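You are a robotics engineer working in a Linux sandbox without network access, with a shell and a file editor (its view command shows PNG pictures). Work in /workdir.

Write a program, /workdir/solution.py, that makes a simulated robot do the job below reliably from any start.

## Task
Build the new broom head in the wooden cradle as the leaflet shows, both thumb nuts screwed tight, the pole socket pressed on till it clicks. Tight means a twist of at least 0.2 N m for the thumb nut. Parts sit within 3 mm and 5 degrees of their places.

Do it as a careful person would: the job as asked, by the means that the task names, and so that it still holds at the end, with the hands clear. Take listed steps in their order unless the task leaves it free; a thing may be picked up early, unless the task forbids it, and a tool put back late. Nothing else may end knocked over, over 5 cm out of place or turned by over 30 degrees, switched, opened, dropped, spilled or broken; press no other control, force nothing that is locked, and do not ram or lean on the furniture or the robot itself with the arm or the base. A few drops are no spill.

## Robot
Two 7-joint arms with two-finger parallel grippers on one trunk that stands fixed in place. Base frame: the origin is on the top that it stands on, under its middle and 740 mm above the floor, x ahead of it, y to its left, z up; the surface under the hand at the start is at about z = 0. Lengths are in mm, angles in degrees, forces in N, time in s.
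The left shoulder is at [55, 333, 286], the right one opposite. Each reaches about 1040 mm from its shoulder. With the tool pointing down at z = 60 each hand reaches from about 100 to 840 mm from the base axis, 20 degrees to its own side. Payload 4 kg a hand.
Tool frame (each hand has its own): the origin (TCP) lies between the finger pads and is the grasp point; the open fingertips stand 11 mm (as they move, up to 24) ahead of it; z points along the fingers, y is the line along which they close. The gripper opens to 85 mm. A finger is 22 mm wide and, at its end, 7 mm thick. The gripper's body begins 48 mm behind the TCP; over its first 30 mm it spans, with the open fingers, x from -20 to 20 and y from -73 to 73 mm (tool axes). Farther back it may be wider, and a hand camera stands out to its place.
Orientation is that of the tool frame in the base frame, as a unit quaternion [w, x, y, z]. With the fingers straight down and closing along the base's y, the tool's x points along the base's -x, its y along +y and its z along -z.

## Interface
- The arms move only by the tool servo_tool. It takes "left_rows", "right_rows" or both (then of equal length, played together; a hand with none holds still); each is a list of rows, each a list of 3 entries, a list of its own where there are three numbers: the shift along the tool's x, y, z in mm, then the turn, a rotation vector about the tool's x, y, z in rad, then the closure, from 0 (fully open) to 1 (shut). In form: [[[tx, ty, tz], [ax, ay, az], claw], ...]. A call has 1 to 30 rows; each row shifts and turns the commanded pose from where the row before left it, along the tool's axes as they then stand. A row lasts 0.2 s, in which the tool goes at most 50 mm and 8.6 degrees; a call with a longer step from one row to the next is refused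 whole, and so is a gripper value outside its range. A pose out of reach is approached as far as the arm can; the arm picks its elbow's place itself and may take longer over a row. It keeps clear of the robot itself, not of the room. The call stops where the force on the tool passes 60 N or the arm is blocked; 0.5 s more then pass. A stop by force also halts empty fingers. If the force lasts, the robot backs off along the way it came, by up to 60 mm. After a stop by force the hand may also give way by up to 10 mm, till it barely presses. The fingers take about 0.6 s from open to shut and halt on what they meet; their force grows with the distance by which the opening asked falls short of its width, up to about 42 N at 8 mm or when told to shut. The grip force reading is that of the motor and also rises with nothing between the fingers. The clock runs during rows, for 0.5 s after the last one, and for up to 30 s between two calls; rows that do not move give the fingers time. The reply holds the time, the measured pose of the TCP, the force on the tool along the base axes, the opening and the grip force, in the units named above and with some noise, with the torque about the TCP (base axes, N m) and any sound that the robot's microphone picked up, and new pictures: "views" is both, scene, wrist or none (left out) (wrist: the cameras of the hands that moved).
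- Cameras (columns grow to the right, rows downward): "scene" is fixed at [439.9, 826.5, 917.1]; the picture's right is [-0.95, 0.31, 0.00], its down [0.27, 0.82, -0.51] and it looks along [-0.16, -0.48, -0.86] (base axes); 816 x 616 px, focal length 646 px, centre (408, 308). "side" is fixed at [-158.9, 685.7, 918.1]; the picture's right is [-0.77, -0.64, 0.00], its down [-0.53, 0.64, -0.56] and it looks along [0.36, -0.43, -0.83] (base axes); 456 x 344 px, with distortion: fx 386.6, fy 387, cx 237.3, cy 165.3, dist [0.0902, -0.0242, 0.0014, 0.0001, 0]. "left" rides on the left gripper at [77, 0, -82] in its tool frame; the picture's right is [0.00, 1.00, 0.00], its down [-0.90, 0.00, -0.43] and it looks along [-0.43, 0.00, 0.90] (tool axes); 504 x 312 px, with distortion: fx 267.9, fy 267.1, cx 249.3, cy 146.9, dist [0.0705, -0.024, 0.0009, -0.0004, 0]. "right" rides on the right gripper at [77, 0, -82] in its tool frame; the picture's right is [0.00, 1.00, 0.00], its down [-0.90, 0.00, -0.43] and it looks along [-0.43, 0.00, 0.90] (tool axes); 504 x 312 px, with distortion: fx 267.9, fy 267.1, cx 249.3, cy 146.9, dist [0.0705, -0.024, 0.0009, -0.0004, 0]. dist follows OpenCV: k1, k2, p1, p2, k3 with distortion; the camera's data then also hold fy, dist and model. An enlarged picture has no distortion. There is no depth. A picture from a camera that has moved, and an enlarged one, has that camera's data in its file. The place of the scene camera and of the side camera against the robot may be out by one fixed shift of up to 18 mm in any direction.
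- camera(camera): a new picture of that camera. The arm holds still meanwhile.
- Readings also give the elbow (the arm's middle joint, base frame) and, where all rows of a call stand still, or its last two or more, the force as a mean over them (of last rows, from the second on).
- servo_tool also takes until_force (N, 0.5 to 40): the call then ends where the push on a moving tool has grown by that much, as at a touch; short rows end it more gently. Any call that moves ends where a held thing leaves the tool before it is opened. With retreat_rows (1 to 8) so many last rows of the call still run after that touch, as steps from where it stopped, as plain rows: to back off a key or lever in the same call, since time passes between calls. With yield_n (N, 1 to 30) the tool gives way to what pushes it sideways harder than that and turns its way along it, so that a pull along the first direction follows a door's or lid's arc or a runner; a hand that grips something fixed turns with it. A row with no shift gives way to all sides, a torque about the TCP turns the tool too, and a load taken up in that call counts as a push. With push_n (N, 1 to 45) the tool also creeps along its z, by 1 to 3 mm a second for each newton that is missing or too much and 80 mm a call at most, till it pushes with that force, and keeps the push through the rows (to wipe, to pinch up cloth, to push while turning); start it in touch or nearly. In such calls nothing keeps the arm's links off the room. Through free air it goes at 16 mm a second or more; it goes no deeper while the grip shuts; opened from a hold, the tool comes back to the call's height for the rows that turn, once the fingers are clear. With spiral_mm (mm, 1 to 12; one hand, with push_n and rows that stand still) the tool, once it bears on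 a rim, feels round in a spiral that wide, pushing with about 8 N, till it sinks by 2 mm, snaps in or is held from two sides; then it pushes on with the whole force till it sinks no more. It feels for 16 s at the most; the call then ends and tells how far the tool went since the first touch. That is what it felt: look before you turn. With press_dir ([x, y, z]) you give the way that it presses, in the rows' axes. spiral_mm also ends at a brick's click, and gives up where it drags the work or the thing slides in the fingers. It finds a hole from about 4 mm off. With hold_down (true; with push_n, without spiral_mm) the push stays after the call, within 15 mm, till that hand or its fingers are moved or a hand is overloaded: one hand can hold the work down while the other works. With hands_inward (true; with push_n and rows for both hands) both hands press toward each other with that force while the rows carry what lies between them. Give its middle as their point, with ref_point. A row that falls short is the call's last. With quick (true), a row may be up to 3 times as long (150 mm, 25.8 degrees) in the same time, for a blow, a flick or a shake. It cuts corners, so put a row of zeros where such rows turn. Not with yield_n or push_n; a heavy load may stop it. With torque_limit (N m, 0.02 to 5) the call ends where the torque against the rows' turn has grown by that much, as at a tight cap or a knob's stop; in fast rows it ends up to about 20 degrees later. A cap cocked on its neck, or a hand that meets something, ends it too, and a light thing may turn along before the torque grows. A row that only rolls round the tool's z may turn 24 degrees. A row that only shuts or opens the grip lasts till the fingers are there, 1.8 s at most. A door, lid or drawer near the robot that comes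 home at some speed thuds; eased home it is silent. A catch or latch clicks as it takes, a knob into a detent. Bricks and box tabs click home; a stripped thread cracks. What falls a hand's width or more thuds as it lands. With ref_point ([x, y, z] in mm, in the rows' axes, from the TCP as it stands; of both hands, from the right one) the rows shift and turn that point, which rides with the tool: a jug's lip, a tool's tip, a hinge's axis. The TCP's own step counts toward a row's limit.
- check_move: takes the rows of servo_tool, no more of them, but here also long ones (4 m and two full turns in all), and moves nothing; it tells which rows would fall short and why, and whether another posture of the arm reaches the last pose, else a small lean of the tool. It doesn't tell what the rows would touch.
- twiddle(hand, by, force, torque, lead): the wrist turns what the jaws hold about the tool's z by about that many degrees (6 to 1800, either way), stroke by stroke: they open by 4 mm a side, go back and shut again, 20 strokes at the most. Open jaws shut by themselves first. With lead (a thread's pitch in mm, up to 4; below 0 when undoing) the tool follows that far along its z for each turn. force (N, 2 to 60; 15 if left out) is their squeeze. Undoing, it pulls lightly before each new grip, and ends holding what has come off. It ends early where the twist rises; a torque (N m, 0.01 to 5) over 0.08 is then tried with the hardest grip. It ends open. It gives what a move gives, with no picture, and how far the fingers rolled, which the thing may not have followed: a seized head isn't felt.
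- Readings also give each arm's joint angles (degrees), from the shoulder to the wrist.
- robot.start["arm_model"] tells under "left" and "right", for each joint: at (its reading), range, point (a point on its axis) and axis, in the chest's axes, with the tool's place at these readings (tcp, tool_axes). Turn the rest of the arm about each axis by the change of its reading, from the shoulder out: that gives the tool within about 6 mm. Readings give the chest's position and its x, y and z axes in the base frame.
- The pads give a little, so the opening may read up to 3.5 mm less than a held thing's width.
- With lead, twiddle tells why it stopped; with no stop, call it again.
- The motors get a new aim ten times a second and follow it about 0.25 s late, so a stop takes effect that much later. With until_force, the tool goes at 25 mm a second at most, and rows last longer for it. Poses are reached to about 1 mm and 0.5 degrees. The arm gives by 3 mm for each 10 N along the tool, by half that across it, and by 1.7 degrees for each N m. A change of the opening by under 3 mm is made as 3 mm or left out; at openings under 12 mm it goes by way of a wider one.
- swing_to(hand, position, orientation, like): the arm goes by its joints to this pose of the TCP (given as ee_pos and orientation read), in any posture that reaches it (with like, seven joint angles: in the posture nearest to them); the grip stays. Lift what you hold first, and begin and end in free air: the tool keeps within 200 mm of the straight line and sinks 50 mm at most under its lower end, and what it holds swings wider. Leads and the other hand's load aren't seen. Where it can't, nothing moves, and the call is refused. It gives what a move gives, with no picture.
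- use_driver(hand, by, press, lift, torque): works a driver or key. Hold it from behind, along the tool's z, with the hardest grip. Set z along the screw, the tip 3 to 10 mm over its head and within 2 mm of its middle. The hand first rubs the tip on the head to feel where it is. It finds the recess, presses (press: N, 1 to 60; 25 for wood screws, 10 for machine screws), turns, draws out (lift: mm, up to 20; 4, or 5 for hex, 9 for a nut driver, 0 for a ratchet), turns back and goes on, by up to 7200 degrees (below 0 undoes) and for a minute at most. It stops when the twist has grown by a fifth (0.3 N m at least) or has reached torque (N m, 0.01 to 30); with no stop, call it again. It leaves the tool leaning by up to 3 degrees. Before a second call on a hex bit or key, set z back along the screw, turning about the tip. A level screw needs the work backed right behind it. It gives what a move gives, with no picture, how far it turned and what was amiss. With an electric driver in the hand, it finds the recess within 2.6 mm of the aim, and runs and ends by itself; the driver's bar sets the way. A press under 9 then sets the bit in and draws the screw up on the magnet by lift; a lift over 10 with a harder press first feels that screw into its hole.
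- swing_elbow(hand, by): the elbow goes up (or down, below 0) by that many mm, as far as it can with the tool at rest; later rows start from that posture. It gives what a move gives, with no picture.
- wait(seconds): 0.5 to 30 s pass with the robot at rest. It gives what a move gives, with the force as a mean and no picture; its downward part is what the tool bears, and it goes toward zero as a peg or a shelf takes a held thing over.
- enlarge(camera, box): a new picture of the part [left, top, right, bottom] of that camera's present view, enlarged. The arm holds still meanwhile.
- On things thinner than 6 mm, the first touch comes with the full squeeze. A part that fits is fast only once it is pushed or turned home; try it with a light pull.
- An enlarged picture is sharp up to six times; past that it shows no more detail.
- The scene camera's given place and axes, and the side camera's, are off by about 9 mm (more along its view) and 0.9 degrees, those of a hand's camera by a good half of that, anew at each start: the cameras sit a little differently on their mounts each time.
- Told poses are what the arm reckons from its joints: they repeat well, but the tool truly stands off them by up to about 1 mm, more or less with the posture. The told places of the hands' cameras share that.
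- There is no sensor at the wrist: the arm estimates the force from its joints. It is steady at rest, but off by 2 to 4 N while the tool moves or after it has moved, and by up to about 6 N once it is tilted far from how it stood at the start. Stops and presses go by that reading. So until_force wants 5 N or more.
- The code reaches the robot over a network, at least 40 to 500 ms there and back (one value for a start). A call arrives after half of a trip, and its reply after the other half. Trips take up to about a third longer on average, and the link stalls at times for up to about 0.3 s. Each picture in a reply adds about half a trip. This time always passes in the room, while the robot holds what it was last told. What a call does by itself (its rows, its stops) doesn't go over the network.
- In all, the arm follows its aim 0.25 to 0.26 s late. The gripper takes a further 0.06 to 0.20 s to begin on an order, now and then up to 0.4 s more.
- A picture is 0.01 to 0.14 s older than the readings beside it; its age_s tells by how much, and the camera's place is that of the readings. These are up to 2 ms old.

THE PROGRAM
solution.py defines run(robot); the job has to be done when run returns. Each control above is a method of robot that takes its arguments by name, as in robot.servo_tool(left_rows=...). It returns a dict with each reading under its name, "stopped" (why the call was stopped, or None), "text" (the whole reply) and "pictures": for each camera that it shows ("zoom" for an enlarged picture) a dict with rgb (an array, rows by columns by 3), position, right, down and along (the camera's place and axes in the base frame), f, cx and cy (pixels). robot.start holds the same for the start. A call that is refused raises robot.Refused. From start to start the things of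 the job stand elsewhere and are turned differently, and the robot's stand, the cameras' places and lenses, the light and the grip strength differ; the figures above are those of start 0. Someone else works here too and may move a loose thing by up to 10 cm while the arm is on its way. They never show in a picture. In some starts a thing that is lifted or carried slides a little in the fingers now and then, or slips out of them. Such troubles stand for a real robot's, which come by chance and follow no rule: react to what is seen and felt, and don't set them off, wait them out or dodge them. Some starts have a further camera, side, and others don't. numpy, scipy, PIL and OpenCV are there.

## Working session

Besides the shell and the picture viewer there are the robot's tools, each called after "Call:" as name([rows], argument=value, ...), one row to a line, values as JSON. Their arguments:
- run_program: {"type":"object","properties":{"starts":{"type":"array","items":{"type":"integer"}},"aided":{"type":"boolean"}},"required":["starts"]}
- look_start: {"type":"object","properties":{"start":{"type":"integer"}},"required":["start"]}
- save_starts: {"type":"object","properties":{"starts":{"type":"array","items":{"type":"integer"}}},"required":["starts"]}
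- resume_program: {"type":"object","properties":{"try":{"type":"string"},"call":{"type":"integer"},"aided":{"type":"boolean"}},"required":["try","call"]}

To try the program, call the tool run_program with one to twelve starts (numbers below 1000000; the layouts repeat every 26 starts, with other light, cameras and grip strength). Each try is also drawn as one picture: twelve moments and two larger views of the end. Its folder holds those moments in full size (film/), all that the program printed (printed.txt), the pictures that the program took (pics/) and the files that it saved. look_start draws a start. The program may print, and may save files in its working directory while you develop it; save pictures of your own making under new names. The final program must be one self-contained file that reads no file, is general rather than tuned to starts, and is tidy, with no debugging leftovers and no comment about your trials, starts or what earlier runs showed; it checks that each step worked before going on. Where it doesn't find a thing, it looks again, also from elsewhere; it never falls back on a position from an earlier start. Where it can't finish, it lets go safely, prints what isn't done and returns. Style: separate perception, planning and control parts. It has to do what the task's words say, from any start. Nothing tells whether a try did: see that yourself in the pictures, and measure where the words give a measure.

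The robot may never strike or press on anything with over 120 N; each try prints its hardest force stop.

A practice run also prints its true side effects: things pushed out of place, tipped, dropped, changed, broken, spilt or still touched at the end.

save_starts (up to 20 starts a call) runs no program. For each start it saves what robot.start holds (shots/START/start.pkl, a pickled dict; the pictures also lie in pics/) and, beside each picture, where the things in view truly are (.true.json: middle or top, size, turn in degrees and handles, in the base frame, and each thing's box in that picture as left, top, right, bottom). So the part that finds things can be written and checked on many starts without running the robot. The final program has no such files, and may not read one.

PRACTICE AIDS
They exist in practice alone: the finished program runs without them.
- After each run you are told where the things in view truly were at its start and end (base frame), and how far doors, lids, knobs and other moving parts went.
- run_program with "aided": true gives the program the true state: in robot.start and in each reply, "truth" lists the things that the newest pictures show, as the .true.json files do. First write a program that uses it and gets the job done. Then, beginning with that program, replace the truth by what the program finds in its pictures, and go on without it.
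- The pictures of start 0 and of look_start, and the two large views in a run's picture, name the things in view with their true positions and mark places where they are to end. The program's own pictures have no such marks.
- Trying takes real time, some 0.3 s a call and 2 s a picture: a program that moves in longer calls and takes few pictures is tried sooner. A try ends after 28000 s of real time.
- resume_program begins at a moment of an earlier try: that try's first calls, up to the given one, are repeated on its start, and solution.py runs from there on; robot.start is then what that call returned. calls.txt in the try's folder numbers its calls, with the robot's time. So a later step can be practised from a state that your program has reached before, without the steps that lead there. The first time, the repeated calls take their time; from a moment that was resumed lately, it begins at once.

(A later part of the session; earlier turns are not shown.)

```bash
cd /workdir; cat src/30_planning.py; cat src/40_control.py
```

```text
# ======================================================================================
# Planning
# ======================================================================================

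WRIST_BALLS = np.array([(0, 0, -65, 23), (0, 25, -70, 24), (0, -25, -70, 24), (0, 0, -112, 41),
                        (0, 0, -155, 43), (0, 0, -200, 43), (0, 0, -250, 45), (0, 0, -305, 52),
                        (48, 0, -108, 20), (73, 0, -100, 23), (92, 0, -100, 23), (-40, 0, -103, 22),
                        (60, 24, -162, 31), (60, -24, -162, 31)], float)
MAST_BALLS = np.r_[[(0, 0, 25, 52), (45, 0, 100, 38), (-200, 0, 860, 80)],
                   np.linspace((-10, 0, 90, 42), (-200, 0, 820, 36), 18)]
JOINT_MARGINS = np.array([6, 6, 6, 2.5, 10, 5, 22])
PARKED = np.array([0, -25, 0, 75, 0, 60, 0], float)


def hand_balls(width):
    """Balls (x, y, z, radius) round a hand with this opening, in the tool frame."""
    half, tip = width / 2, fingertip(width)
    balls = [(x, side * (half + 4), tip - back, radius)
             for x in (-6.5, 6.5) for side in SIDES for back, radius in ((4.5, 4.5), (14, 6))]
    for side in SIDES:
        balls += [(0, side * (half + 5), tip - 25, 11), (0, side * (half + 9), tip - 38, 14),
                  (0, side * (half + 14), tip - 54, 17), (0, side * (49 + width * 0.07), -70, 19)]
    return np.r_[balls, WRIST_BALLS]


def carry_balls(poses, balls):
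    """The balls as they lie for each of the poses."""
    centres = np.einsum("nij,kj->nki", poses[:, :3, :3], balls[:, :3]) + poses[:, None, :3, 3]
    return np.concatenate([centres, np.broadcast_to(balls[:, 3:], centres.shape[:2] + (1,))], -1)


def gap_between(balls, others):
    apart = np.linalg.norm(balls[..., :, None, :3] - others[..., None, :, :3], axis=-1)
    return (apart - balls[..., :, None, 3] - others[..., None, :, 3]).min(-1)


def angle_about(axis, start, end):
    start, end = (v - (v @ axis)[..., None] * axis for v in (start, end))
    return np.arctan2(np.cross(start, end) @ axis, (start * end).sum(-1))


class Chain:
    """The kinematics of one arm."""

    def __init__(self, start, hand):
        model = start["arm_model"][hand]
        chest = pose_of(np.array(start["chest axes"]).T, start["chest position"])
        self.home = np.array(model["at"])
        self.limits = np.array(model["range"])
        self.points = carry(chest, model["point"])
        self.axes = unit(np.array(model["axis"]) @ chest[:3, :3].T)
        self.tool = chest @ pose_of(Rotation.from_matrix(np.array(model["tool_axes"]).T).as_matrix(), model["tcp"])
        self.shoulder = np.r_[self.points[0, :2], self.points[1, 2]]
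        self.column = np.array([(*self.shoulder[:2], z, 48) for z in (25, 70, 115, 160, 205, 245)]
                               + [(*self.points[1], 56)])
        self.upper = np.c_[np.linspace(self.points[1], self.points[3], 9)[1:], [50] * 7 + [57]]
        self.lower = np.c_[np.linspace(self.points[3], self.points[5], 7)[1:-1], [50, 48, 46, 44, 44]]

    def _spin(self, joint, angles):
        return Rotation.from_rotvec(angles[:, None] * self.axes[joint]).as_matrix()

    def _links(self, joints):
        angles = np.radians(np.atleast_2d(joints) - self.home)
        links = [np.tile(np.eye(4), (len(angles), 1, 1))]
        for joint, point in enumerate(self.points):
            step = links[0].copy()
            step[:, :3, :3] = self._spin(joint, angles[:, joint])
            step[:, :3, 3] = point - step[:, :3, :3] @ point
            links.append(links[-1] @ step)
        return links[1:]

    def place(self, joints):
        """Tool poses, upper arm balls and forearm balls for rows of joint angles."""
        links = self._links(joints)
        return links[6] @ self.tool, carry_balls(links[2], self.upper), carry_balls(links[3], self.lower)

    def _two_turns(self, joint, start, end, sign):
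        """The turns of a joint and the next one that take one vector to the other."""
        outer, inner = self.axes[joint], self.axes[joint + 1]
        along_outer, along_inner = end @ outer, start @ inner
        across = sign * np.sqrt((start * start).sum(-1) - along_outer ** 2 - along_inner ** 2)
        between = (along_outer[:, None] * outer + along_inner[:, None] * inner
                   + across[:, None] * np.cross(outer, inner))
        return angle_about(outer, between, end), angle_about(inner, start, between)

    def solve(self, pose):
        """Joint angles for a tool pose, one row for each posture; NaN where a posture cannot reach it."""
        third, bend, lean, flip = np.array(list(itertools.product(range(-120, 121, 10), *[(-1, 1)] * 3))).T
        whole = pose @ inverse(self.tool)
        elbow, hinge = self.points[3], self.axes[3]
        reach = np.tile(carry(whole, self.points[5]) - self.shoulder, (len(third), 1))
        angles = np.zeros((len(third), 7))
        angles[:, 2] = np.radians(third - self.home[2])
        twist = self._spin(2, angles[:, 2])
        forearm = self.points[5] - elbow
        back = (self.shoulder - self.points[2]) @ twist + self.points[2] - elbow
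        along = forearm @ hinge, back @ hinge
        radii = np.sqrt(forearm @ forearm - along[0] ** 2), np.sqrt((back * back).sum(1) - along[1] ** 2)
        span = (reach * reach).sum(1) - (along[0] - along[1]) ** 2
        with np.errstate(invalid="ignore"):
            opening = np.arccos((radii[0] ** 2 + radii[1] ** 2 - span) / (2 * radii[0] * radii[1]))
            angles[:, 3] = angle_about(hinge, forearm, back) + bend * opening
            wrist = self._spin(3, np.nan_to_num(angles[:, 3])) @ forearm + elbow - self.points[2]
            wrist = np.einsum("nij,nj->ni", twist, wrist) + self.points[2] - self.shoulder
            angles[:, 0], angles[:, 1] = self._two_turns(0, wrist, reach, lean)
            rest = whole[:3, :3]
            for joint in range(4):
                rest = self._spin(joint, -np.nan_to_num(angles[:, joint])) @ rest
            roll = np.tile(self.axes[6], (len(third), 1))
            angles[:, 4], angles[:, 5] = self._two_turns(4, roll, rest @ self.axes[6], flip)
            for joint in (4, 5):
                rest = self._spin(joint, -np.nan_to_num(angles[:, joint])) @ rest
            angles[:, 6] = angle_about(self.axes[6], self.axes[5], rest @ self.axes[5])
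            joints = (np.degrees(angles) + self.home + 180) % 360 - 180
            inside = (joints > self.limits[:, 0] + JOINT_MARGINS) & (joints < self.limits[:, 1] - JOINT_MARGINS)
        joints[~inside.all(1)] = np.nan
        return joints


class Planner:
    """Finds postures and ways that keep an arm and its load clear of the room and the robot."""

    WANTED_GAP = 25.0

    def __init__(self, start, world):
        self.world = world
        self.chains = {hand: Chain(start, hand) for hand in HANDS}
        self.random = np.random.default_rng(0)

    def body(self, hand, joints, width=85):
        """All the balls of an arm in one posture."""
        tool, upper, lower = self.chains[hand].place(joints)
        return np.r_[self.chains[hand].column, upper[0], lower[0], carry_balls(tool, hand_balls(width))[0]]

    def surroundings(self, hand, without=(), other_joints=PARKED, other_width=85):
        """What an arm has to keep clear of: balls of the robot, and things."""
        return np.r_[MAST_BALLS, self.body(other_hand(hand), other_joints, other_width)], self.world.besides(*without)

    def _room_gap(self, balls, surroundings):
        robot, things = surroundings
        centres, radii = balls[..., :3], balls[..., 3]
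        back, left, right = self.world.walls()
        gap = np.minimum.reduce([back - centres[..., 0], left - centres[..., 1], centres[..., 1] - right]) - radii
        gap = np.minimum(gap, gap_between(balls, robot) - 8)
        for thing in things:
            local = carry(inverse(thing.pose), centres)
            near = (np.maximum(thing.shape.low - local, local - thing.shape.high).max(-1) - radii
                    < 2 * self.WANTED_GAP)
            gap[near] = np.minimum(gap[near], thing.shape.distance(local[near]) - radii[near])
        return gap

    def _hand_gaps(self, hand, tools, balls, surroundings):
        """The gap round each ball of the hand, and its height over the table, for each tool pose."""
        placed = carry_balls(tools, balls)
        gaps = np.minimum(self._room_gap(placed, surroundings), gap_between(placed, self.chains[hand].column))
        return gaps, placed[..., 2] - placed[..., 3] - self.world.floor

    def _arm_gap(self, hand, joints, balls, surroundings):
        tools, upper, lower = self.chains[hand].place(joints)
        links = np.concatenate([upper[:, 1:], lower], 1)
        gap = np.minimum(self._room_gap(links, surroundings), links[..., 2] - links[..., 3] - self.world.floor)
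        return np.minimum(gap.min(1), gap_between(carry_balls(tools, balls), upper).min(1)), tools

    def gap(self, hand, joints, balls, surroundings):
        """The least gap round the arm for each row of joint angles."""
        gap, tools = self._arm_gap(hand, joints, balls, surroundings)
        return np.minimum(gap, np.minimum(*self._hand_gaps(hand, tools, balls, surroundings)).min(1))

    def hand_gap(self, hand, poses, balls, surroundings):
        """The least gap round the hand behind its fingers, over all the tool poses."""
        return np.minimum(*self._hand_gaps(hand, np.array(poses), balls[balls[:, 2] < -45], surroundings)).min()

    def postures(self, hand, poses, balls, surroundings, least_gap=2.0):
        """Costs and joint angles, at the first pose, of the postures that can go through all the poses."""
        nothing = np.zeros(0), np.zeros((0, 7))
        gaps, heights = self._hand_gaps(hand, np.array(poses), balls, surroundings)
        fingers = balls[:, 2] > -45
        hand_gap = np.minimum(gaps, heights)[:, ~fingers].min()
        if min(hand_gap, gaps[:, fingers].min() + 2) < least_gap:
            return nothing
        joints = np.array([self.chains[hand].solve(pose) for pose in poses])
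        joints = joints[:, np.isfinite(joints).all((0, 2))]
        joints = joints[:, np.ptp(joints, axis=0).max(1) < 60] if joints.size else joints
        if not joints.size:
            return nothing
        gap = self._arm_gap(hand, joints.reshape(-1, 7), balls, surroundings)[0].reshape(len(poses), -1).min(0)
        size = np.abs(joints).max(0)
        cost = (size[:, 2] / 60) ** 2 + (size[:, 4] / 100) ** 2 + (np.maximum(size[:, 6] - 110, 0) / 30) ** 2
        cost += (np.maximum(25 - np.abs(joints[..., 5]).min(0), 0) / 10) ** 2
        cost += (np.maximum(size[:, 3] - 136, 0) / 5) ** 2 + (np.maximum(35 - joints[..., 3].min(0), 0) / 15) ** 2
        cost += sum(6 * np.maximum(1 - each / self.WANTED_GAP, 0) ** 2 for each in (gap, hand_gap))
        return cost[gap > least_gap], joints[0, gap > least_gap]

    def way(self, hand, start, goal, balls, surroundings):
        """Joint waypoints from start to goal whose straight joint paths are free, or None."""
        def gaps(joints):
            return np.concatenate([self.gap(hand, joints[first:first + 40], balls, surroundings)
                                   for first in range(0, len(joints), 40)])

        end_gaps = gaps(np.array([start, goal]))

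        def free(first, last):
            joints = np.linspace(first, last, int(np.abs(last - first).max() / 2.5) + 2)
            needed = np.full(len(joints), self.WANTED_GAP * 0.8)
            for end, end_gap in zip((start, goal), end_gaps):
                needed = np.minimum(needed, end_gap - 1.5 + 0.3 * np.abs(joints - end).max(1))
            return (gaps(joints) >= needed).all()

        if free(start, goal):
            return self._split(hand, start, goal)
        limits = self.chains[hand].limits
        spread = self.random.uniform(5, 45, (600, 1)) * self.random.normal(size=(600, 7))
        blend = np.clip(self.random.uniform(-0.3, 1.3, (600, 1)), 0, 1)
        nodes = np.clip(start + (goal - start) * blend + spread, limits[:, 0] + 8, limits[:, 1] - 8)
        nodes = np.r_[[start, goal], nodes[gaps(nodes) > self.WANTED_GAP][:150]]
        length = np.linalg.norm((nodes[:, None] - nodes) * [1, 1.3, 1, 1, 0.6, 0.6, 0.4], axis=-1) + 25
        length[0, 1] = length[1, 0] = 0
        checked = set()
        for _ in range(300):
            before = dijkstra(length, indices=0, return_predecessors=True)[1]
            if before[1] < 0:
                break
            route = [1]
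            while route[0] != 0:
                route.insert(0, before[route[0]])
            for a, b in zip(route, route[1:]):
                if (a, b) not in checked and not free(nodes[a], nodes[b]):
                    length[a, b] = length[b, a] = 0
                    break
                checked.add((a, b))
            else:
                return [joints for a, b in zip(route, route[1:]) for joints in self._split(hand, nodes[a], nodes[b])]
        return None

    def _split(self, hand, first, last):
        """Halves a joint path until the tool keeps near the straight line in each piece, as a swing demands."""
        path = self.chains[hand].place(np.linspace(first, last, 11))[0][:, :3, 3]
        bulge = np.linalg.norm(path - np.linspace(path[0], path[-1], 11), axis=1).max()
        if bulge < 130 and path[:, 2].min() > min(path[0, 2], path[-1, 2]) - 30:
            return [last]
        middle = (first + last) / 2
        return self._split(hand, first, middle) + self._split(hand, middle, last)


def nearest_hand(thing):
    return HANDS[int(thing.middle[1] < 0)]


def other_hand(hand):
    return HANDS[1 - HANDS.index(hand)]


# ======================================================================================
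# Control
# ======================================================================================

def closure_for(width):
    return float(np.clip(1 - width / 85, 0, 1))


class Arm:
    """Moves one arm and keeps track of its commanded pose."""

    def __init__(self, robot, readings, hand):
        self.robot, self.readings, self.hand = robot, readings, hand
        self.aim = self.measured
        self.closure = 0.0
        self.held_width = None

    @property
    def measured(self):
        rotation = Rotation.from_quat(np.roll(self.readings[self.hand + "_orientation"], -1))
        return pose_of(rotation.as_matrix(), self.readings[self.hand + "_ee_pos"])

    @property
    def joints(self):
        return np.array(self.readings[self.hand + "_joint angles"])

    @property
    def width(self):
        return self.readings[self.hand + "_gripper_width"]

    def _call(self, control, **arguments):
        before = self.measured
        try:
            reply = getattr(self.robot, control)(**arguments)
        except self.robot.Refused as refusal:
            raise NoWay(f"the {self.hand} arm refused a move: {refusal}") from refusal
        self.readings.update(reply)
        if reply["stopped"]:
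            self.aim = self.measured
        if self.held_width and (self.width < self.held_width - 4 or "left the tool" in (reply["stopped"] or "")):
            self.aim, self.held_width = self.measured, None
            raise Dropped((before + self.aim)[:3, 3] / 2)
        return reply

    def swing(self, pose, joints):
        quaternion = np.roll(Rotation.from_matrix(pose[:3, :3]).as_quat(), 1)
        reply = self._call("swing_to", hand=self.hand, position=pose[:3, 3].tolist(),
                           orientation=quaternion.tolist(), like=joints.tolist())
        if not reply["stopped"]:
            self.aim = pose
        return reply

    def move(self, pose, speed=100.0, rest=0, **options):
        """Goes straight to a pose, at a speed in mm/s."""
        distance, angle = difference(self.aim, pose)
        count = int(max(1, np.ceil(distance / (speed * 0.2)), np.ceil(angle / 6)))
        step = step_of(inverse(self.aim) @ pose) / count
        spin = Rotation.from_rotvec(step[3:])
        rows = [[(spin ** -i).apply(step[:3]).tolist(), step[3:].tolist(), self.closure] for i in range(count)]
        rows += [[[0, 0, 0], [0, 0, 0], self.closure]] * rest
        for first in range(0, len(rows), 30):
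            reply = self._call("servo_tool", **{self.hand + "_rows": rows[first:first + 30]}, **options)
            if reply["stopped"]:
                return reply
        self.aim = self.measured if "push_n" in options else pose
        return reply

    def home_in(self, pose, **options):
        """Goes to a pose from where the tool is measured to be, which takes out the drift of earlier moves."""
        self.aim = self.measured
        return self.move(pose, **options)

    def touch_down(self, pose):
        """Goes down till it touches, a little past the pose at most, and returns its height over the pose."""
        far = self.measured[2, 3] - pose[2, 3] > 20
        if not (far and self.home_in(raised(pose, 16), speed=20, until_force=6)["stopped"]):
            self.home_in(raised(pose, -9), speed=10, until_force=6)
        return self.measured[2, 3] - pose[2, 3]

    def feel_round(self):
        """Presses down and goes round in a spiral till the held part sinks in."""
        self.move(self.aim, rest=2, push_n=10, spiral_mm=3.5, press_dir=(-self.aim[2, :3]).tolist())

    def feel_down(self, pose):
        """Touches down, feeling round wherever the held part meets a rim, and returns the height over the pose."""
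        height, before = self.touch_down(pose), np.inf
        while 2.5 < height < before - 2:
            self.feel_round()
            height, before = self.touch_down(shift(*(self.measured - pose)[:2, 3]) @ pose), height
        return height

    def grip(self, width):
        self.held_width = None
        if self.closure != closure_for(width):
            self.closure = closure_for(width)
            self.move(self.aim)

    def release(self, back=LOOK_BACK):
        """Opens the fingers and backs off along them."""
        self.grip(opening_for(self.width))
        self.move(self.aim @ shift(z=-35), speed=60)
        self.closure = 0.0
        self.move(self.aim @ shift(z=35 - back))

    def screw(self, degrees, torque, lead):
        reply = self._call("twiddle", hand=self.hand, by=degrees, force=20, torque=torque, lead=lead)
        self.aim, self.closure = self.measured, closure_for(self.width)
        return reply

    def picture(self, box=None):
        if box is None:
            return self.robot.camera(camera=self.hand)["pictures"][self.hand]
        return self.robot.enlarge(camera=self.hand, box=box)["pictures"]["zoom"]


class Rig:
    """Both arms, moved along planned ways."""

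    def __init__(self, robot, world):
        self.robot = robot
        readings = dict(robot.start)
        self.arms = {hand: Arm(robot, readings, hand) for hand in HANDS}
        self.planner = Planner(robot.start, world)
        self.loads = {hand: np.zeros((0, 4)) for hand in HANDS}

    def balls(self, hand):
        return np.r_[hand_balls(self.arms[hand].width), self.loads[hand]]

    def surroundings(self, hand, without=()):
        other = self.arms[other_hand(hand)]
        return self.planner.surroundings(hand, without, other.joints, other.width)

    def _swing(self, hand, pose, joints):
        """Follows a straight joint path, in shorter and shorter pieces where the arm refuses it as a whole."""
        arm = self.arms[hand]
        try:
            reply = arm.swing(pose, joints)
        except NoWay:
            if np.abs(joints - arm.joints).max() > 20:
                middle = (arm.joints + joints) / 2
                self._swing(hand, self.planner.chains[hand].place(middle)[0][0], middle)
                return np.abs(arm.joints - middle).max() < 12 and self._swing(hand, pose, joints)
            reply = arm.home_in(pose)
            if difference(arm.measured, pose)[0] > 8:
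                arm.aim = arm.measured
                raise
        if reply["stopped"]:
            raise Trouble(f"the {hand} arm was stopped on its way")
        return True

    def _follow(self, hand, pose, joints):
        """Swings to a goal, planning anew where the arm takes another posture; False where there is no way."""
        arm, chain = self.arms[hand], self.planner.chains[hand]
        for _ in range(6):
            way = self.planner.way(hand, arm.joints, joints, self.balls(hand), self.surroundings(hand))
            if way is None:
                break
            try:
                if all(self._swing(hand, chain.place(waypoint)[0][0], waypoint)
                       and np.abs(arm.joints - waypoint).max() < 12 for waypoint in way[:-1]):
                    if self._swing(hand, pose, joints):
                        return True
            except NoWay:
                break
        return False

    def travel(self, hand, goals):
        """Swings to the first goal (tool pose, joint angles) that there is a way to, and returns its index."""
        for index in itertools.islice(itertools.cycle(range(min(len(goals), 6))), 12):
            if self._follow(hand, *goals[index]):
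                return index
        raise NoWay(f"no way was found for the {hand} arm")

    def ranked(self, hand, poses, least_gap):
        """The best posture for each of the poses that can be reached, the easiest first."""
        balls, surroundings, goals = self.balls(hand), self.surroundings(hand), []
        for pose in poses:
            cost, joints = self.planner.postures(hand, [pose], balls, surroundings, least_gap)
            if len(cost):
                cost = cost + np.abs(joints - self.arms[hand].joints).max(1) / 90
                goals.append((cost.min(), pose, joints[cost.argmin()]))
        return [goal[1:] for goal in sorted(goals, key=lambda goal: goal[0])]

    def park(self, hand):
        """Takes an empty hand up and out of the way."""
        if not self.arms[hand].held_width and np.abs(self.arms[hand].joints - PARKED)[:6].max() > 25:
            self.travel(hand, [(self.planner.chains[hand].place(PARKED)[0][0], PARKED)])


def camera_pose(eye, target, heading):
    """The tool pose that looks from eye at target, with the top of the picture toward a heading."""
    along = unit(np.subtract(target, eye))
    right = unit(np.cross(along, turn("z", heading)[:3, 0]))
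    return pose_of(np.c_[right, np.cross(along, right), along], eye) @ inverse(CAMERA_MOUNT)
```

```bash
cd /workdir; cat src/50_scout.py; cat src/25_fallen.py
```

```text
# ======================================================================================
# Looking round
# ======================================================================================

COUNTS = {"leaflet": 1, "carton": 1, "cradle": 1, "frame": 1, "cover": 1, "strip": 1, "block": 4, "socket": 1,
          "nut": 2}
# Stations (eye, target) for looking over the table; y counts toward the hand's own side.
FIRST_STATIONS = [((340, 130, 520), (450, 100, 0)), ((340, 230, 520), (370, 490, 0)), ((400, 230, 500), (200, 260, 0))]
FURTHER_STATIONS = [((300, 20, 480), (200, 60, 0)), ((300, 330, 480), (520, 330, 0)), ((380, 280, 480), (230, 560, 0))]
LEAST_SUPPORT = 0.45
FALLEN_SUPPORT = 0.52


class Scout:
    """Takes the hand cameras round the table and keeps the world up to date."""

    def __init__(self, rig, world):
        self.rig, self.world = rig, world
        self.cameras = {hand: Camera() for hand in HANDS}

    def _view(self, hand, picture):
        arm, other = self.rig.arms[hand], self.rig.arms[other_hand(hand)]
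        robot = np.r_[MAST_BALLS, self.rig.planner.body(hand, arm.joints)[:15],
                      self.rig.planner.body(other.hand, other.joints, other.width)] * (1, 1, 1, 0.9)
        if arm.measured[2, 3] > 240:
            self.cameras[hand].learn_cast(picture["rgb"])
        return View(picture, self.cameras[hand], arm.measured, arm.width, robot)

    def view(self, hand):
        return self._view(hand, self.rig.arms[hand].picture())

    def zoom(self, hand, whole, points, margin):
        """An enlarged view of points that show in the whole view just taken."""
        box = whole.box_round(points, margin)
        if box[2] - box[0] > 0.8 * whole.size[0]:
            return whole
        return View(self.rig.arms[hand].picture(box), whole.camera, whole.tool, self.rig.arms[hand].width, whole.robot)

    def view_from(self, hand, poses, least_gap=12):
        """The view from the easiest of the tool poses in a list, or no view where none can be reached."""
        self.rig.park(other_hand(hand))
        try:
            self.rig.travel(hand, self.rig.ranked(hand, poses, least_gap))
        except NoWay:
            return []
        return [self.view(hand)]

    # ---- The whole table

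    def overlook(self, stations, views):
        """Adds views from the stations to the given ones."""
        for hand, side in zip(HANDS, (1, -1)):
            for station in stations:
                eye, target = np.multiply(station, (1, side, 1))
                views += self.view_from(hand, [camera_pose(eye, target, heading)
                                               for heading in (0, 25, -25, 155, 180, 205)])
        return views

    def take_stock(self, views, bounds=None):
        """Adds the missing things that the views show, and returns the kinds that are still missing."""
        world = self.world
        for kind, count in COUNTS.items():
            known = [thing for thing in world.things if thing.kind in COUNTS]
            if len(world.all(kind)) < count:
                found = identify(kind, views, bounds or world.bounds(), known, count - len(world.all(kind)))
                world.things += found
                if found and kind + " holder" in SHAPES and not world.all(kind + " holder"):
                    world.things.append(holder_of(kind + " holder", found, views))
        return [kind for kind, count in COUNTS.items() if len(world.all(kind)) < count]

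    def calibrate(self, hand, overviews):
        """Turns the hand over the empty cradle to learn how its camera sits, and returns the new views."""
        cradle, views = self.world.all("cradle")[0], []
        for heading, along, height in [(-135, 0, 250), (-45, 0, 160), (45, 0, 250), (135, 0, 160),
                                       (90, 70, 200), (-90, -70, 200)]:
            for extra in (0, 60, 140):
                pose = cradle.pose @ shift(along, 0, height + extra) @ turn("z", heading) @ DOWN
                found = self.view_from(hand, [pose @ turn("x", lean) for lean in (0, -12, 12)])
                views += found
                if found:
                    break
        earlier = [view for view in overviews if view.camera is self.cameras[hand]]
        if calibrate(views + earlier, cradle, self.world.besides(cradle)) < 0.5:
            raise Trouble(f"the {hand} camera could not be calibrated on the cradle")
        return views

    def survey(self):
        """Finds all the things on the table and calibrates both cameras."""
        views = [self._view(hand, self.rig.robot.start["pictures"][hand]) for hand in HANDS]
        for stations in (FIRST_STATIONS, FURTHER_STATIONS):
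            self.world.things = []
            self.world.widen(*table_extent(self.overlook(stations, views)))
            if not self.take_stock(views):
                break
        if not (self.world.all("cradle") and self.world.all("leaflet")):
            raise Trouble("the cradle and the leaflet were not both found")
        self.world.floor = 0.0
        for hand in HANDS[::-1]:
            views += self.calibrate(hand, views)
        self.world.things = self.world.all("cradle")
        self.take_stock(views)

    # ---- Single things

    def _adopt(self, thing, seen):
        thing.score = seen.score
        if seen.score > LEAST_SUPPORT:
            thing.pose = seen.pose
        return seen.score > LEAST_SUPPORT

    def inspect(self, hand, thing):
        """Refines the place of a thing in front of the hand; False where it is not seen there."""
        close = self.zoom(hand, self.view(hand), thing.corners, 12)
        spread = [6, 6, 0, 0, 0, 0 if thing.kind in ROUND and abs(thing.pose[2, 2]) > 0.9 else 5]
        return self._adopt(thing, refine(thing, [close], spread, self.world.besides(thing)))

    def line_up(self, hand, base):
        """Refines the place of the part under the hand."""
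        self._adopt(base, refine(base, [self.view(hand)], [3, 3, 0, 0, 0, 1], self.world.besides(base)))

    def look_round(self, hand, point, distance, lean, count, thing=None):
        """Yields up to count views of a point from well apart, the easiest first; the thing must show in them."""
        self.rig.park(other_hand(hand))
        other = self.rig.arms[other_hand(hand)]
        robot = np.r_[MAST_BALLS, self.rig.planner.body(other.hand, other.joints, other.width)]
        eyes = {heading: point + distance * (turn("z", heading) @ turn("y", lean))[:3, 2]
                for heading in range(0, 360, 20)}
        if thing:
            shares = {heading: in_sight(thing, eye, self.world.besides(thing), robot) for heading, eye in eyes.items()}
            eyes = {heading: eye for heading, eye in eyes.items() if shares[heading] > 0.5 * max(shares.values())}
        for _ in range(count):
            poses = [camera_pose(eye, point, heading + roll) for heading, eye in eyes.items()
                     for roll in (0, 45, -45, 90, -90, 180)]
            for view in self.view_from(hand, poses, least_gap=22):
                side = unit((view.eye - point)[:2])
                eyes = {heading: eye for heading, eye in eyes.items() if unit((eye - point)[:2]) @ side < 0.3}
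                yield view

    def side_views(self, hand, thing, distance, margin):
        """Enlarged views of a thing from two sides."""
        return [self.zoom(hand, whole, thing.corners, margin)
                for whole in self.look_round(hand, thing.middle, distance, 50, 2, thing)]

    def examine(self, hand, thing):
        """Measures the whole pose of a thing from two sides; False where it is not seen there."""
        views, pivot = self.side_views(hand, thing, 280, 16), thing.pose @ shift(*thing.shape.middle)
        spread = [4, 4, 14, 5, 5, 0] if thing.kind in ROUND else [4, 4, 14, 7, 3, 2]
        return self._adopt(thing, refine(thing, views, spread, self.world.besides(thing), pivot))

    def tell_ends(self, hand, thing):
        """Finds out which way round a lying socket is."""
        views, others = self.side_views(hand, thing, 280, 12), self.world.besides(thing)
        turned = Thing(thing.kind, shift(*thing.middle) @ turn("z", 180) @ shift(*-thing.middle) @ thing.pose)
        return self._adopt(thing, max((refine(guess, views, [6, 6, 1, 0, 0, 6], others) for guess in (thing, turned)),
                                      key=lambda guess: guess.score))

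    def watch(self, hand, thing, base=None):
        """Lets the other hand measure where a held thing is: against the part under it, where one is given."""
        views = self.side_views(other_hand(hand), thing, 360, 30)
        pads = self.rig.arms[hand].measured @ shift(z=12)
        seen = refine(thing, views, [10, 2, 12, 1, 8, 1], self.world.besides(thing), pads)
        seen_base = base and refine(base, views, [3, 3, 1, 0, 0, 1], self.world.besides(base, thing))
        if base and seen_base.score > LEAST_SUPPORT:
            seen.pose = base.pose @ inverse(seen_base.pose) @ seen.pose
        return self._adopt(thing, seen)

    # ---- Things that are not where they were

    def missing(self, kind):
        return len(self.world.all(kind)) < COUNTS[kind]

    def search(self, hand, point):
        """Looks again round a point, and over the whole table if a loose thing is still missing then."""
        world = self.world
        views = list(self.look_round(hand, np.r_[point[:2], 0], 430, 20, 3))
        for kind in SEATS:
            doubted = [thing for thing in world.loose(kind)
                       if not thing.fallen and np.linalg.norm(thing.middle[:2] - point[:2]) < 200]
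            world.things = world.besides(*doubted, *(world.all(kind + " holder") if doubted else []))
        if set(self.take_stock(views, world.bounds(point, 260))) & set(SEATS):
            self.take_stock(self.overlook(FIRST_STATIONS + FURTHER_STATIONS, views))

    def make_sure(self, guess):
        """Looks closely at where a fallen part seems to be, and returns it as it lies, or None."""
        hand, known, views = nearest_hand(guess), self.world.things, []
        for whole in self.look_round(hand, guess.middle, 300, 45, 3, guess):
            views.append(self.zoom(hand, whole, guess.corners, 25))
        reach = np.linalg.norm(guess.shape.high - guess.shape.low) / 2 + 35
        closer = find_anyhow(guess.kind, views, self.world.bounds(guess.middle, reach), known)
        thing = pin_down([*closer[:1], guess, *closer[1:]], views, known)
        thing.fallen = thing.examined = True
        return thing if thing.score > FALLEN_SUPPORT else None

    def _guesses(self, hand, kind, point, likely):
        """Yields guesses of a lost part: in the likely poses, round a point, and then all over the table."""
        world, tried = self.world, []
        views = list(self.look_round(hand, np.r_[point[:2], 30], 430, 35, 3))
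        for reach, most in ((260, 2), (np.inf, 6)):
            if np.isinf(reach):
                self.overlook(FIRST_STATIONS + FURTHER_STATIONS, views)
            yield from find_in_place(kind, views, world.things, likely)[:1]
            for guess in find_anyhow(kind, views, world.bounds(point, reach), world.things):
                if len(tried) < most and all(np.linalg.norm(guess.middle - spot) > 40 for spot in tried):
                    tried.append(guess.middle)
                    yield guess

    def find_fallen(self, hand, kind, point, likely):
        """Seeks a part that may lie anyhow, and adds it to the world; None where it is not found."""
        for guess in self._guesses(hand, kind, point, likely):
            thing = self.make_sure(guess)
            if thing:
                self.world.things.append(thing)
                return thing
        return None


# ---- Seeking a part that may lie anyhow

VOXEL = 4.0
# The colours of the two-coloured parts, each between two heights on the part; the more telling one first.
PAINTS = {"block": [("green", 54, 90), ("black", 0, 54)], "strip": [("paper", 0, 66), ("orange", 66, 90)]}
ALSO_PAINTED = {"green": ("block", "carton"), "orange": ("strip", "cradle", "strip holder", "block holder"),
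                "blue": ("cover",), "grey": ("frame", "nut", "socket", "block"), "paper": ("leaflet", "carton"),
                "black": ("block", "nut", "strip holder", "block holder")}


def paints(kind):
    return PAINTS.get(kind, [(LOOKS[kind][0], -np.inf, np.inf)])


def main_paint(kind):
    return next(paint for paint in paints(kind) if paint[0] == LOOKS[kind][0])


class Space:
    """A grid over part of the table, telling where there is colour that the known things do not explain."""

    def __init__(self, views, bounds, known):
        self.views, self.known = views, known
        self.origin = np.array([bounds[0], bounds[2], -1.5 * VOXEL])
        axes = [np.arange(low, high, VOXEL) for low, high in zip(self.origin, (bounds[1], bounds[3], 190))]
        self.grid = np.stack(np.meshgrid(*axes, indexing="ij"), -1).astype(np.float32)
        self.gaps = {}
        for thing in known:
            local = carry(inverse(thing.pose), self.grid)
            near = np.maximum(thing.shape.low - local, local - thing.shape.high).max(-1) < 2 * VOXEL
            gap = self.gaps.setdefault(thing.kind, np.full(near.shape, np.inf, np.float32))
            gap[near] = np.minimum(gap[near], thing.shape.distance(local[near]))
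        self.gap = np.minimum.reduce([self.grid[..., 2], *self.gaps.values()])
        bearing = [self.grid[..., 2]] + [gap for kind, gap in self.gaps.items() if kind != "leaflet"]
        self.clearance = VOXEL * distance_transform_edt(np.minimum.reduce(bearing) > VOXEL / 2)

    def evidence(self, colour):
        """How surely each cell holds something unknown of this colour; below zero inside what is known."""
        points = self.grid.reshape(-1, self.grid.shape[2], 3)
        solid = np.minimum.reduce(list(self.gaps.values())).reshape(points.shape[:2]) < VOXEL / 2
        alike = np.any([(gap < 1.5 * VOXEL) & (kind in ALSO_PAINTED[colour]) for kind, gap in self.gaps.items()], 0)
        alike = alike.reshape(solid.shape)
        screens = [thing for thing in self.known if thing.kind in ("leaflet", "carton")]
        total, weight = 0.2, 0.7
        for view in self.views:
            pixels, depth = view.project(points), np.linalg.norm(points - view.eye, axis=-1)
            side = 1.3 * VOXEL * view.focal[0] / np.median(depth)
            cell = (np.clip(pixels, 0, view.size) // side).astype(int) @ (1, 1000)
            front, front_alike = np.full((2, cell.max() + 1), np.inf)
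            np.minimum.at(front, cell[solid], depth[solid])
            np.minimum.at(front_alike, cell[alike], depth[alike])
            rows = [slice(first, first + 30000) for first in range(0, len(pixels), 30000)]
            seen, free = (np.concatenate([view.sample(image, pixels[part]) for part in rows])
                          for image in (view.colour(colour), view.mask(screens)))
            share = free * (depth < front[cell] + 1.5 * VOXEL) * (1 - seen * (front_alike < front + VOXEL)[cell])
            total, weight = total + share * seen, weight + share
        evidence = ((total / weight) ** 2).reshape(self.gap.shape).astype(np.float32)
        return np.where(self.gap < -1.5, -0.3, evidence - 0.6 * gaussian_filter(evidence, (8, 8, 0)))

    def look_up(self, volume, points):
        index = np.clip(((points - self.origin) / VOXEL).round().astype(int), 0, np.subtract(volume.shape, 1))
        return volume[index[..., 0], index[..., 1], index[..., 2]]


class Seeker:
    """Rates and improves poses of a part by how well it covers its colours and rests on something."""

    def __init__(self, space, kind):
        self.space, self.shape = space, SHAPES[kind]
        self.random = np.random.default_rng(len(space.views))
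        points = self.shape.points - 1.5 * unit(self.shape.first_normals + self.shape.second_normals)
        points = self.random.permutation(points)[:90]
        self.evidence = [space.evidence(colour) for colour, _, _ in paints(kind)]
        self.members = [(low < points[:, 2]) & (points[:, 2] < high) for _, low, high in paints(kind)]
        self.volumes = self.evidence
        self.points = points - self.shape.middle

    def rate(self, spins, middles):
        placed = np.einsum("nij,kj->nki", spins, self.points) + middles[:, None]
        shares = [self.space.look_up(volume, placed[:, chosen]).mean(1)
                  for volume, chosen in zip(self.volumes, self.members)]
        return np.mean(shares, 0) - 0.02 * self.space.look_up(self.space.clearance, placed).min(1)

    def climb(self):
        """The poses that a random search ends at, from many starts; the best first."""
        random, radius = self.random, np.linalg.norm(self.points, axis=1).max()
        liking = np.maximum(gaussian_filter(self.evidence[0], 1), 0).ravel().astype(float) ** 6 + 1e-30
        spins = Rotation.random(20000, random_state=random).as_matrix()
        anchors = self.space.grid.reshape(-1, 3)[random.choice(len(liking), len(spins), p=liking / liking.sum())]
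        middles = anchors - np.einsum("nij,nj->ni", spins, random.choice(self.points[self.members[0]], len(spins)))
        for blur, count, step in ((2.0, 600, 10), (1.2, 300, 5), (0.6, 200, 2.5)):
            self.volumes = [gaussian_filter(volume, blur) for volume in self.evidence]
            scores = self.rate(spins, middles)
            kept = spread_out(middles, scores, radius, count // 4)[:count]
            spins, middles, scores = spins[kept], middles[kept], scores[kept]
            for _ in range(70):
                size = step * random.uniform(0.2, 1, (len(kept), 1))
                tried = Rotation.from_rotvec(size / radius * random.normal(size=middles.shape)).as_matrix() @ spins
                moved = middles + 0.6 * size * random.normal(size=middles.shape)
                rated = self.rate(tried, moved)
                better = rated > scores
                spins[better], middles[better], scores[better] = tried[better], moved[better], rated[better]
        return [pose_of(spins[i], middles[i]) @ shift(*-self.shape.middle) for i in np.argsort(-scores)]


def spread_out(places, scores, radius, most):
    """Indices by falling score, with no more than a number of them from any one spot."""
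    kept, spots = [], {}
    for index in np.argsort(-scores):
        spot = tuple(places[index, :2] // (2 * radius))
        spots[spot] = spots.get(spot, 0) + 1
        if spots[spot] <= most:
            kept.append(index)
    return kept


def alike(first, second):
    """Whether two poses of a part are much the same, as far as its symmetry lets one tell."""
    axes = np.abs((first.pose[:3, 0] * second.pose[:3, 0]).sum()), first.pose[:3, 2] @ second.pose[:3, 2]
    return (np.linalg.norm(first.middle - second.middle) < 7 and axes[1] > 0.975
            and (first.kind in ROUND or axes[0] > 0.975))


def loosely(kind, reach):
    """The spread for fitting a part whose points may be off by some mm in any way."""
    size = SHAPES[kind].high - SHAPES[kind].low
    return [reach] * 3 + [np.degrees(2 * reach / np.linalg.norm(size))] * 3


def colour_share(thing, views, known):
    """The share of the visible edge points of a thing that lie by its main colour, where it has that colour."""
    colour, low, high = main_paint(thing.kind)
    hits = []
    for view in views:
        edges = Edges(view, thing, known, 0)
        heights = carry(inverse(thing.pose), edges.points)[:, 2]
        pixels = edges.pixels[(low < heights) & (heights < high)]
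        if len(pixels):
            patch = np.ones((2 * int(1 + 1.5 * edges.scale) + 1,) * 2)
            hits += list(view.sample(cv2.dilate(view.colour(colour), patch), pixels))
    return sum(hits) / (len(hits) + 5)


def appraise(guess, views, known, spread, pivot=None):
    """Fits a guess within a spread, and scores it by its edges, its colour and how it rests."""
    fit(guess, views, spread, known, pivot)
    guess.score = fit(guess, views, np.minimum(spread, loosely(guess.kind, 1.5)), known, pivot, inner=True)
    guess.score = guess.score * ramp(colour_share(guess, views, known), 0.1, 0.3) - 0.04 * misfit(guess, known)
    return guess


def find_in_place(kind, views, known, poses):
    """Guesses of a part in those of the given poses that the views bear out; the best first."""
    guesses = [appraise(Thing(kind, pose), views, known, loosely(kind, 4)) for pose in poses]
    return best_first(guess for guess in guesses if guess.score > 0.4)


def find_anyhow(kind, views, bounds, known):
    """Guesses of where and how a part lies within the bounds; the best first."""
    if not views:
        return []
    seeker, guesses = Seeker(Space(views, bounds, known), kind), []
    for pose in seeker.climb():
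        guess = Thing(kind, pose)
        guess.score = seeker.rate(pose[None, :3, :3], guess.middle[None])[0]
        near = [other for other in guesses if np.linalg.norm(other.middle - guess.middle) < 40]
        if guess.score > 0.02 and len(guesses) < 24 and len(near) < 8 and not any(alike(guess, each) for each in near):
            guesses.append(guess)
    for guess in guesses:
        guess.score = np.sqrt(guess.score) * fit(guess, views, loosely(kind, 4), known)
    return best_first(guesses)


def resting_like(thing):
    """The thing in each way that it could rest on the table, where it is and in line with it."""
    length = np.cross(UPWARD, thing.pose[:3, 2]) if thing.kind in ROUND else thing.pose[:3, 0]
    heading = np.degrees(np.arctan2(length[1], length[0]))
    return [Thing(thing.kind, rest_pose(thing.kind, *thing.middle[:2], heading + extra, roll))
            for roll in ROLLS[thing.kind] if roll or thing.kind not in IN_HOLDER
            for extra in ((0, 180) if roll % 180 else (0,))]


def turned_like(thing):
    """The thing in the turns that its colour hardly tells apart: a nut's any, a socket's end for end, else rolls."""
    kind, (_, low, high) = thing.kind, main_paint(thing.kind)
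    centre = shift(z=np.clip([low, high], 0, thing.shape.high[2]).mean())
    if kind == "nut":
        return [Thing(kind, shift(*thing.middle) @ turn("z", heading) @ turn("x", roll) @ inverse(centre))
                for roll in range(0, 181, 30) for heading in range(0, 360, 30 if roll % 180 else 360)]
    return [Thing(kind, thing.pose @ centre @ turn("x", roll) @ inverse(centre))
            for roll in ([180] if kind == "socket" else range(20, 360, 20))]


def best_first(guesses):
    return sorted(guesses, key=lambda guess: -guess.score)


def pin_down(guesses, views, known):
    """The pose best borne out among some guesses of one part: as they are, turned, at rest or slid along."""
    kind, middle = guesses[0].kind, shift(*guesses[0].shape.middle)
    turned = [turned for guess in guesses[:4 if kind == "socket" else 1] for turned in turned_like(guess)]
    rivals = best_first(appraise(guess, views, known, loosely(kind, 4)) for guess in guesses[:7] + turned)
    rivals = best_first(appraise(guess, views, known, loosely(kind, 4)) for guess in rivals[:4])
    for rest in [rest for guess in guesses[:2] + rivals[:2] for rest in resting_like(guess)]:
        rivals.append(appraise(rest, views, known, [8, 8, 0.3, 0, 0, loosely(kind, 6)[5]]))
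        rest.score += 0.03
    best = best_first(rivals)[0]
    for share in () if kind in ROUND else (-0.4, -0.27, -0.13, 0.13, 0.27, 0.4):
        slid = Thing(kind, best.pose @ shift(share * best.shape.high[0]))
        rivals.append(appraise(slid, views, known, [10, 1, 1, 0.5, 0.5, 0.5], slid.pose @ middle))
    return best_first(rivals)[0]


def misfit(thing, known):
    """How far a thing would reach into the table or a solid part, or hang in the air, beyond what a fit may be off."""
    points = carry(thing.pose, thing.shape.points)
    gaps = [(other.kind, other.shape.distance(carry(inverse(other.pose), points)).min())
            for other in known if other.kind != "leaflet"] + [("table", points[:, 2].min())]
    slotted = (thing.kind + " holder", SEATS[thing.kind][0], "cover" if thing.kind == "socket" else None)
    sunk = -min(gap for kind, gap in gaps if kind not in slotted)
    return max(0.0, sunk - 1.5, min(gap for _, gap in gaps) - (8 if thing.kind in ROUND else 3))
```

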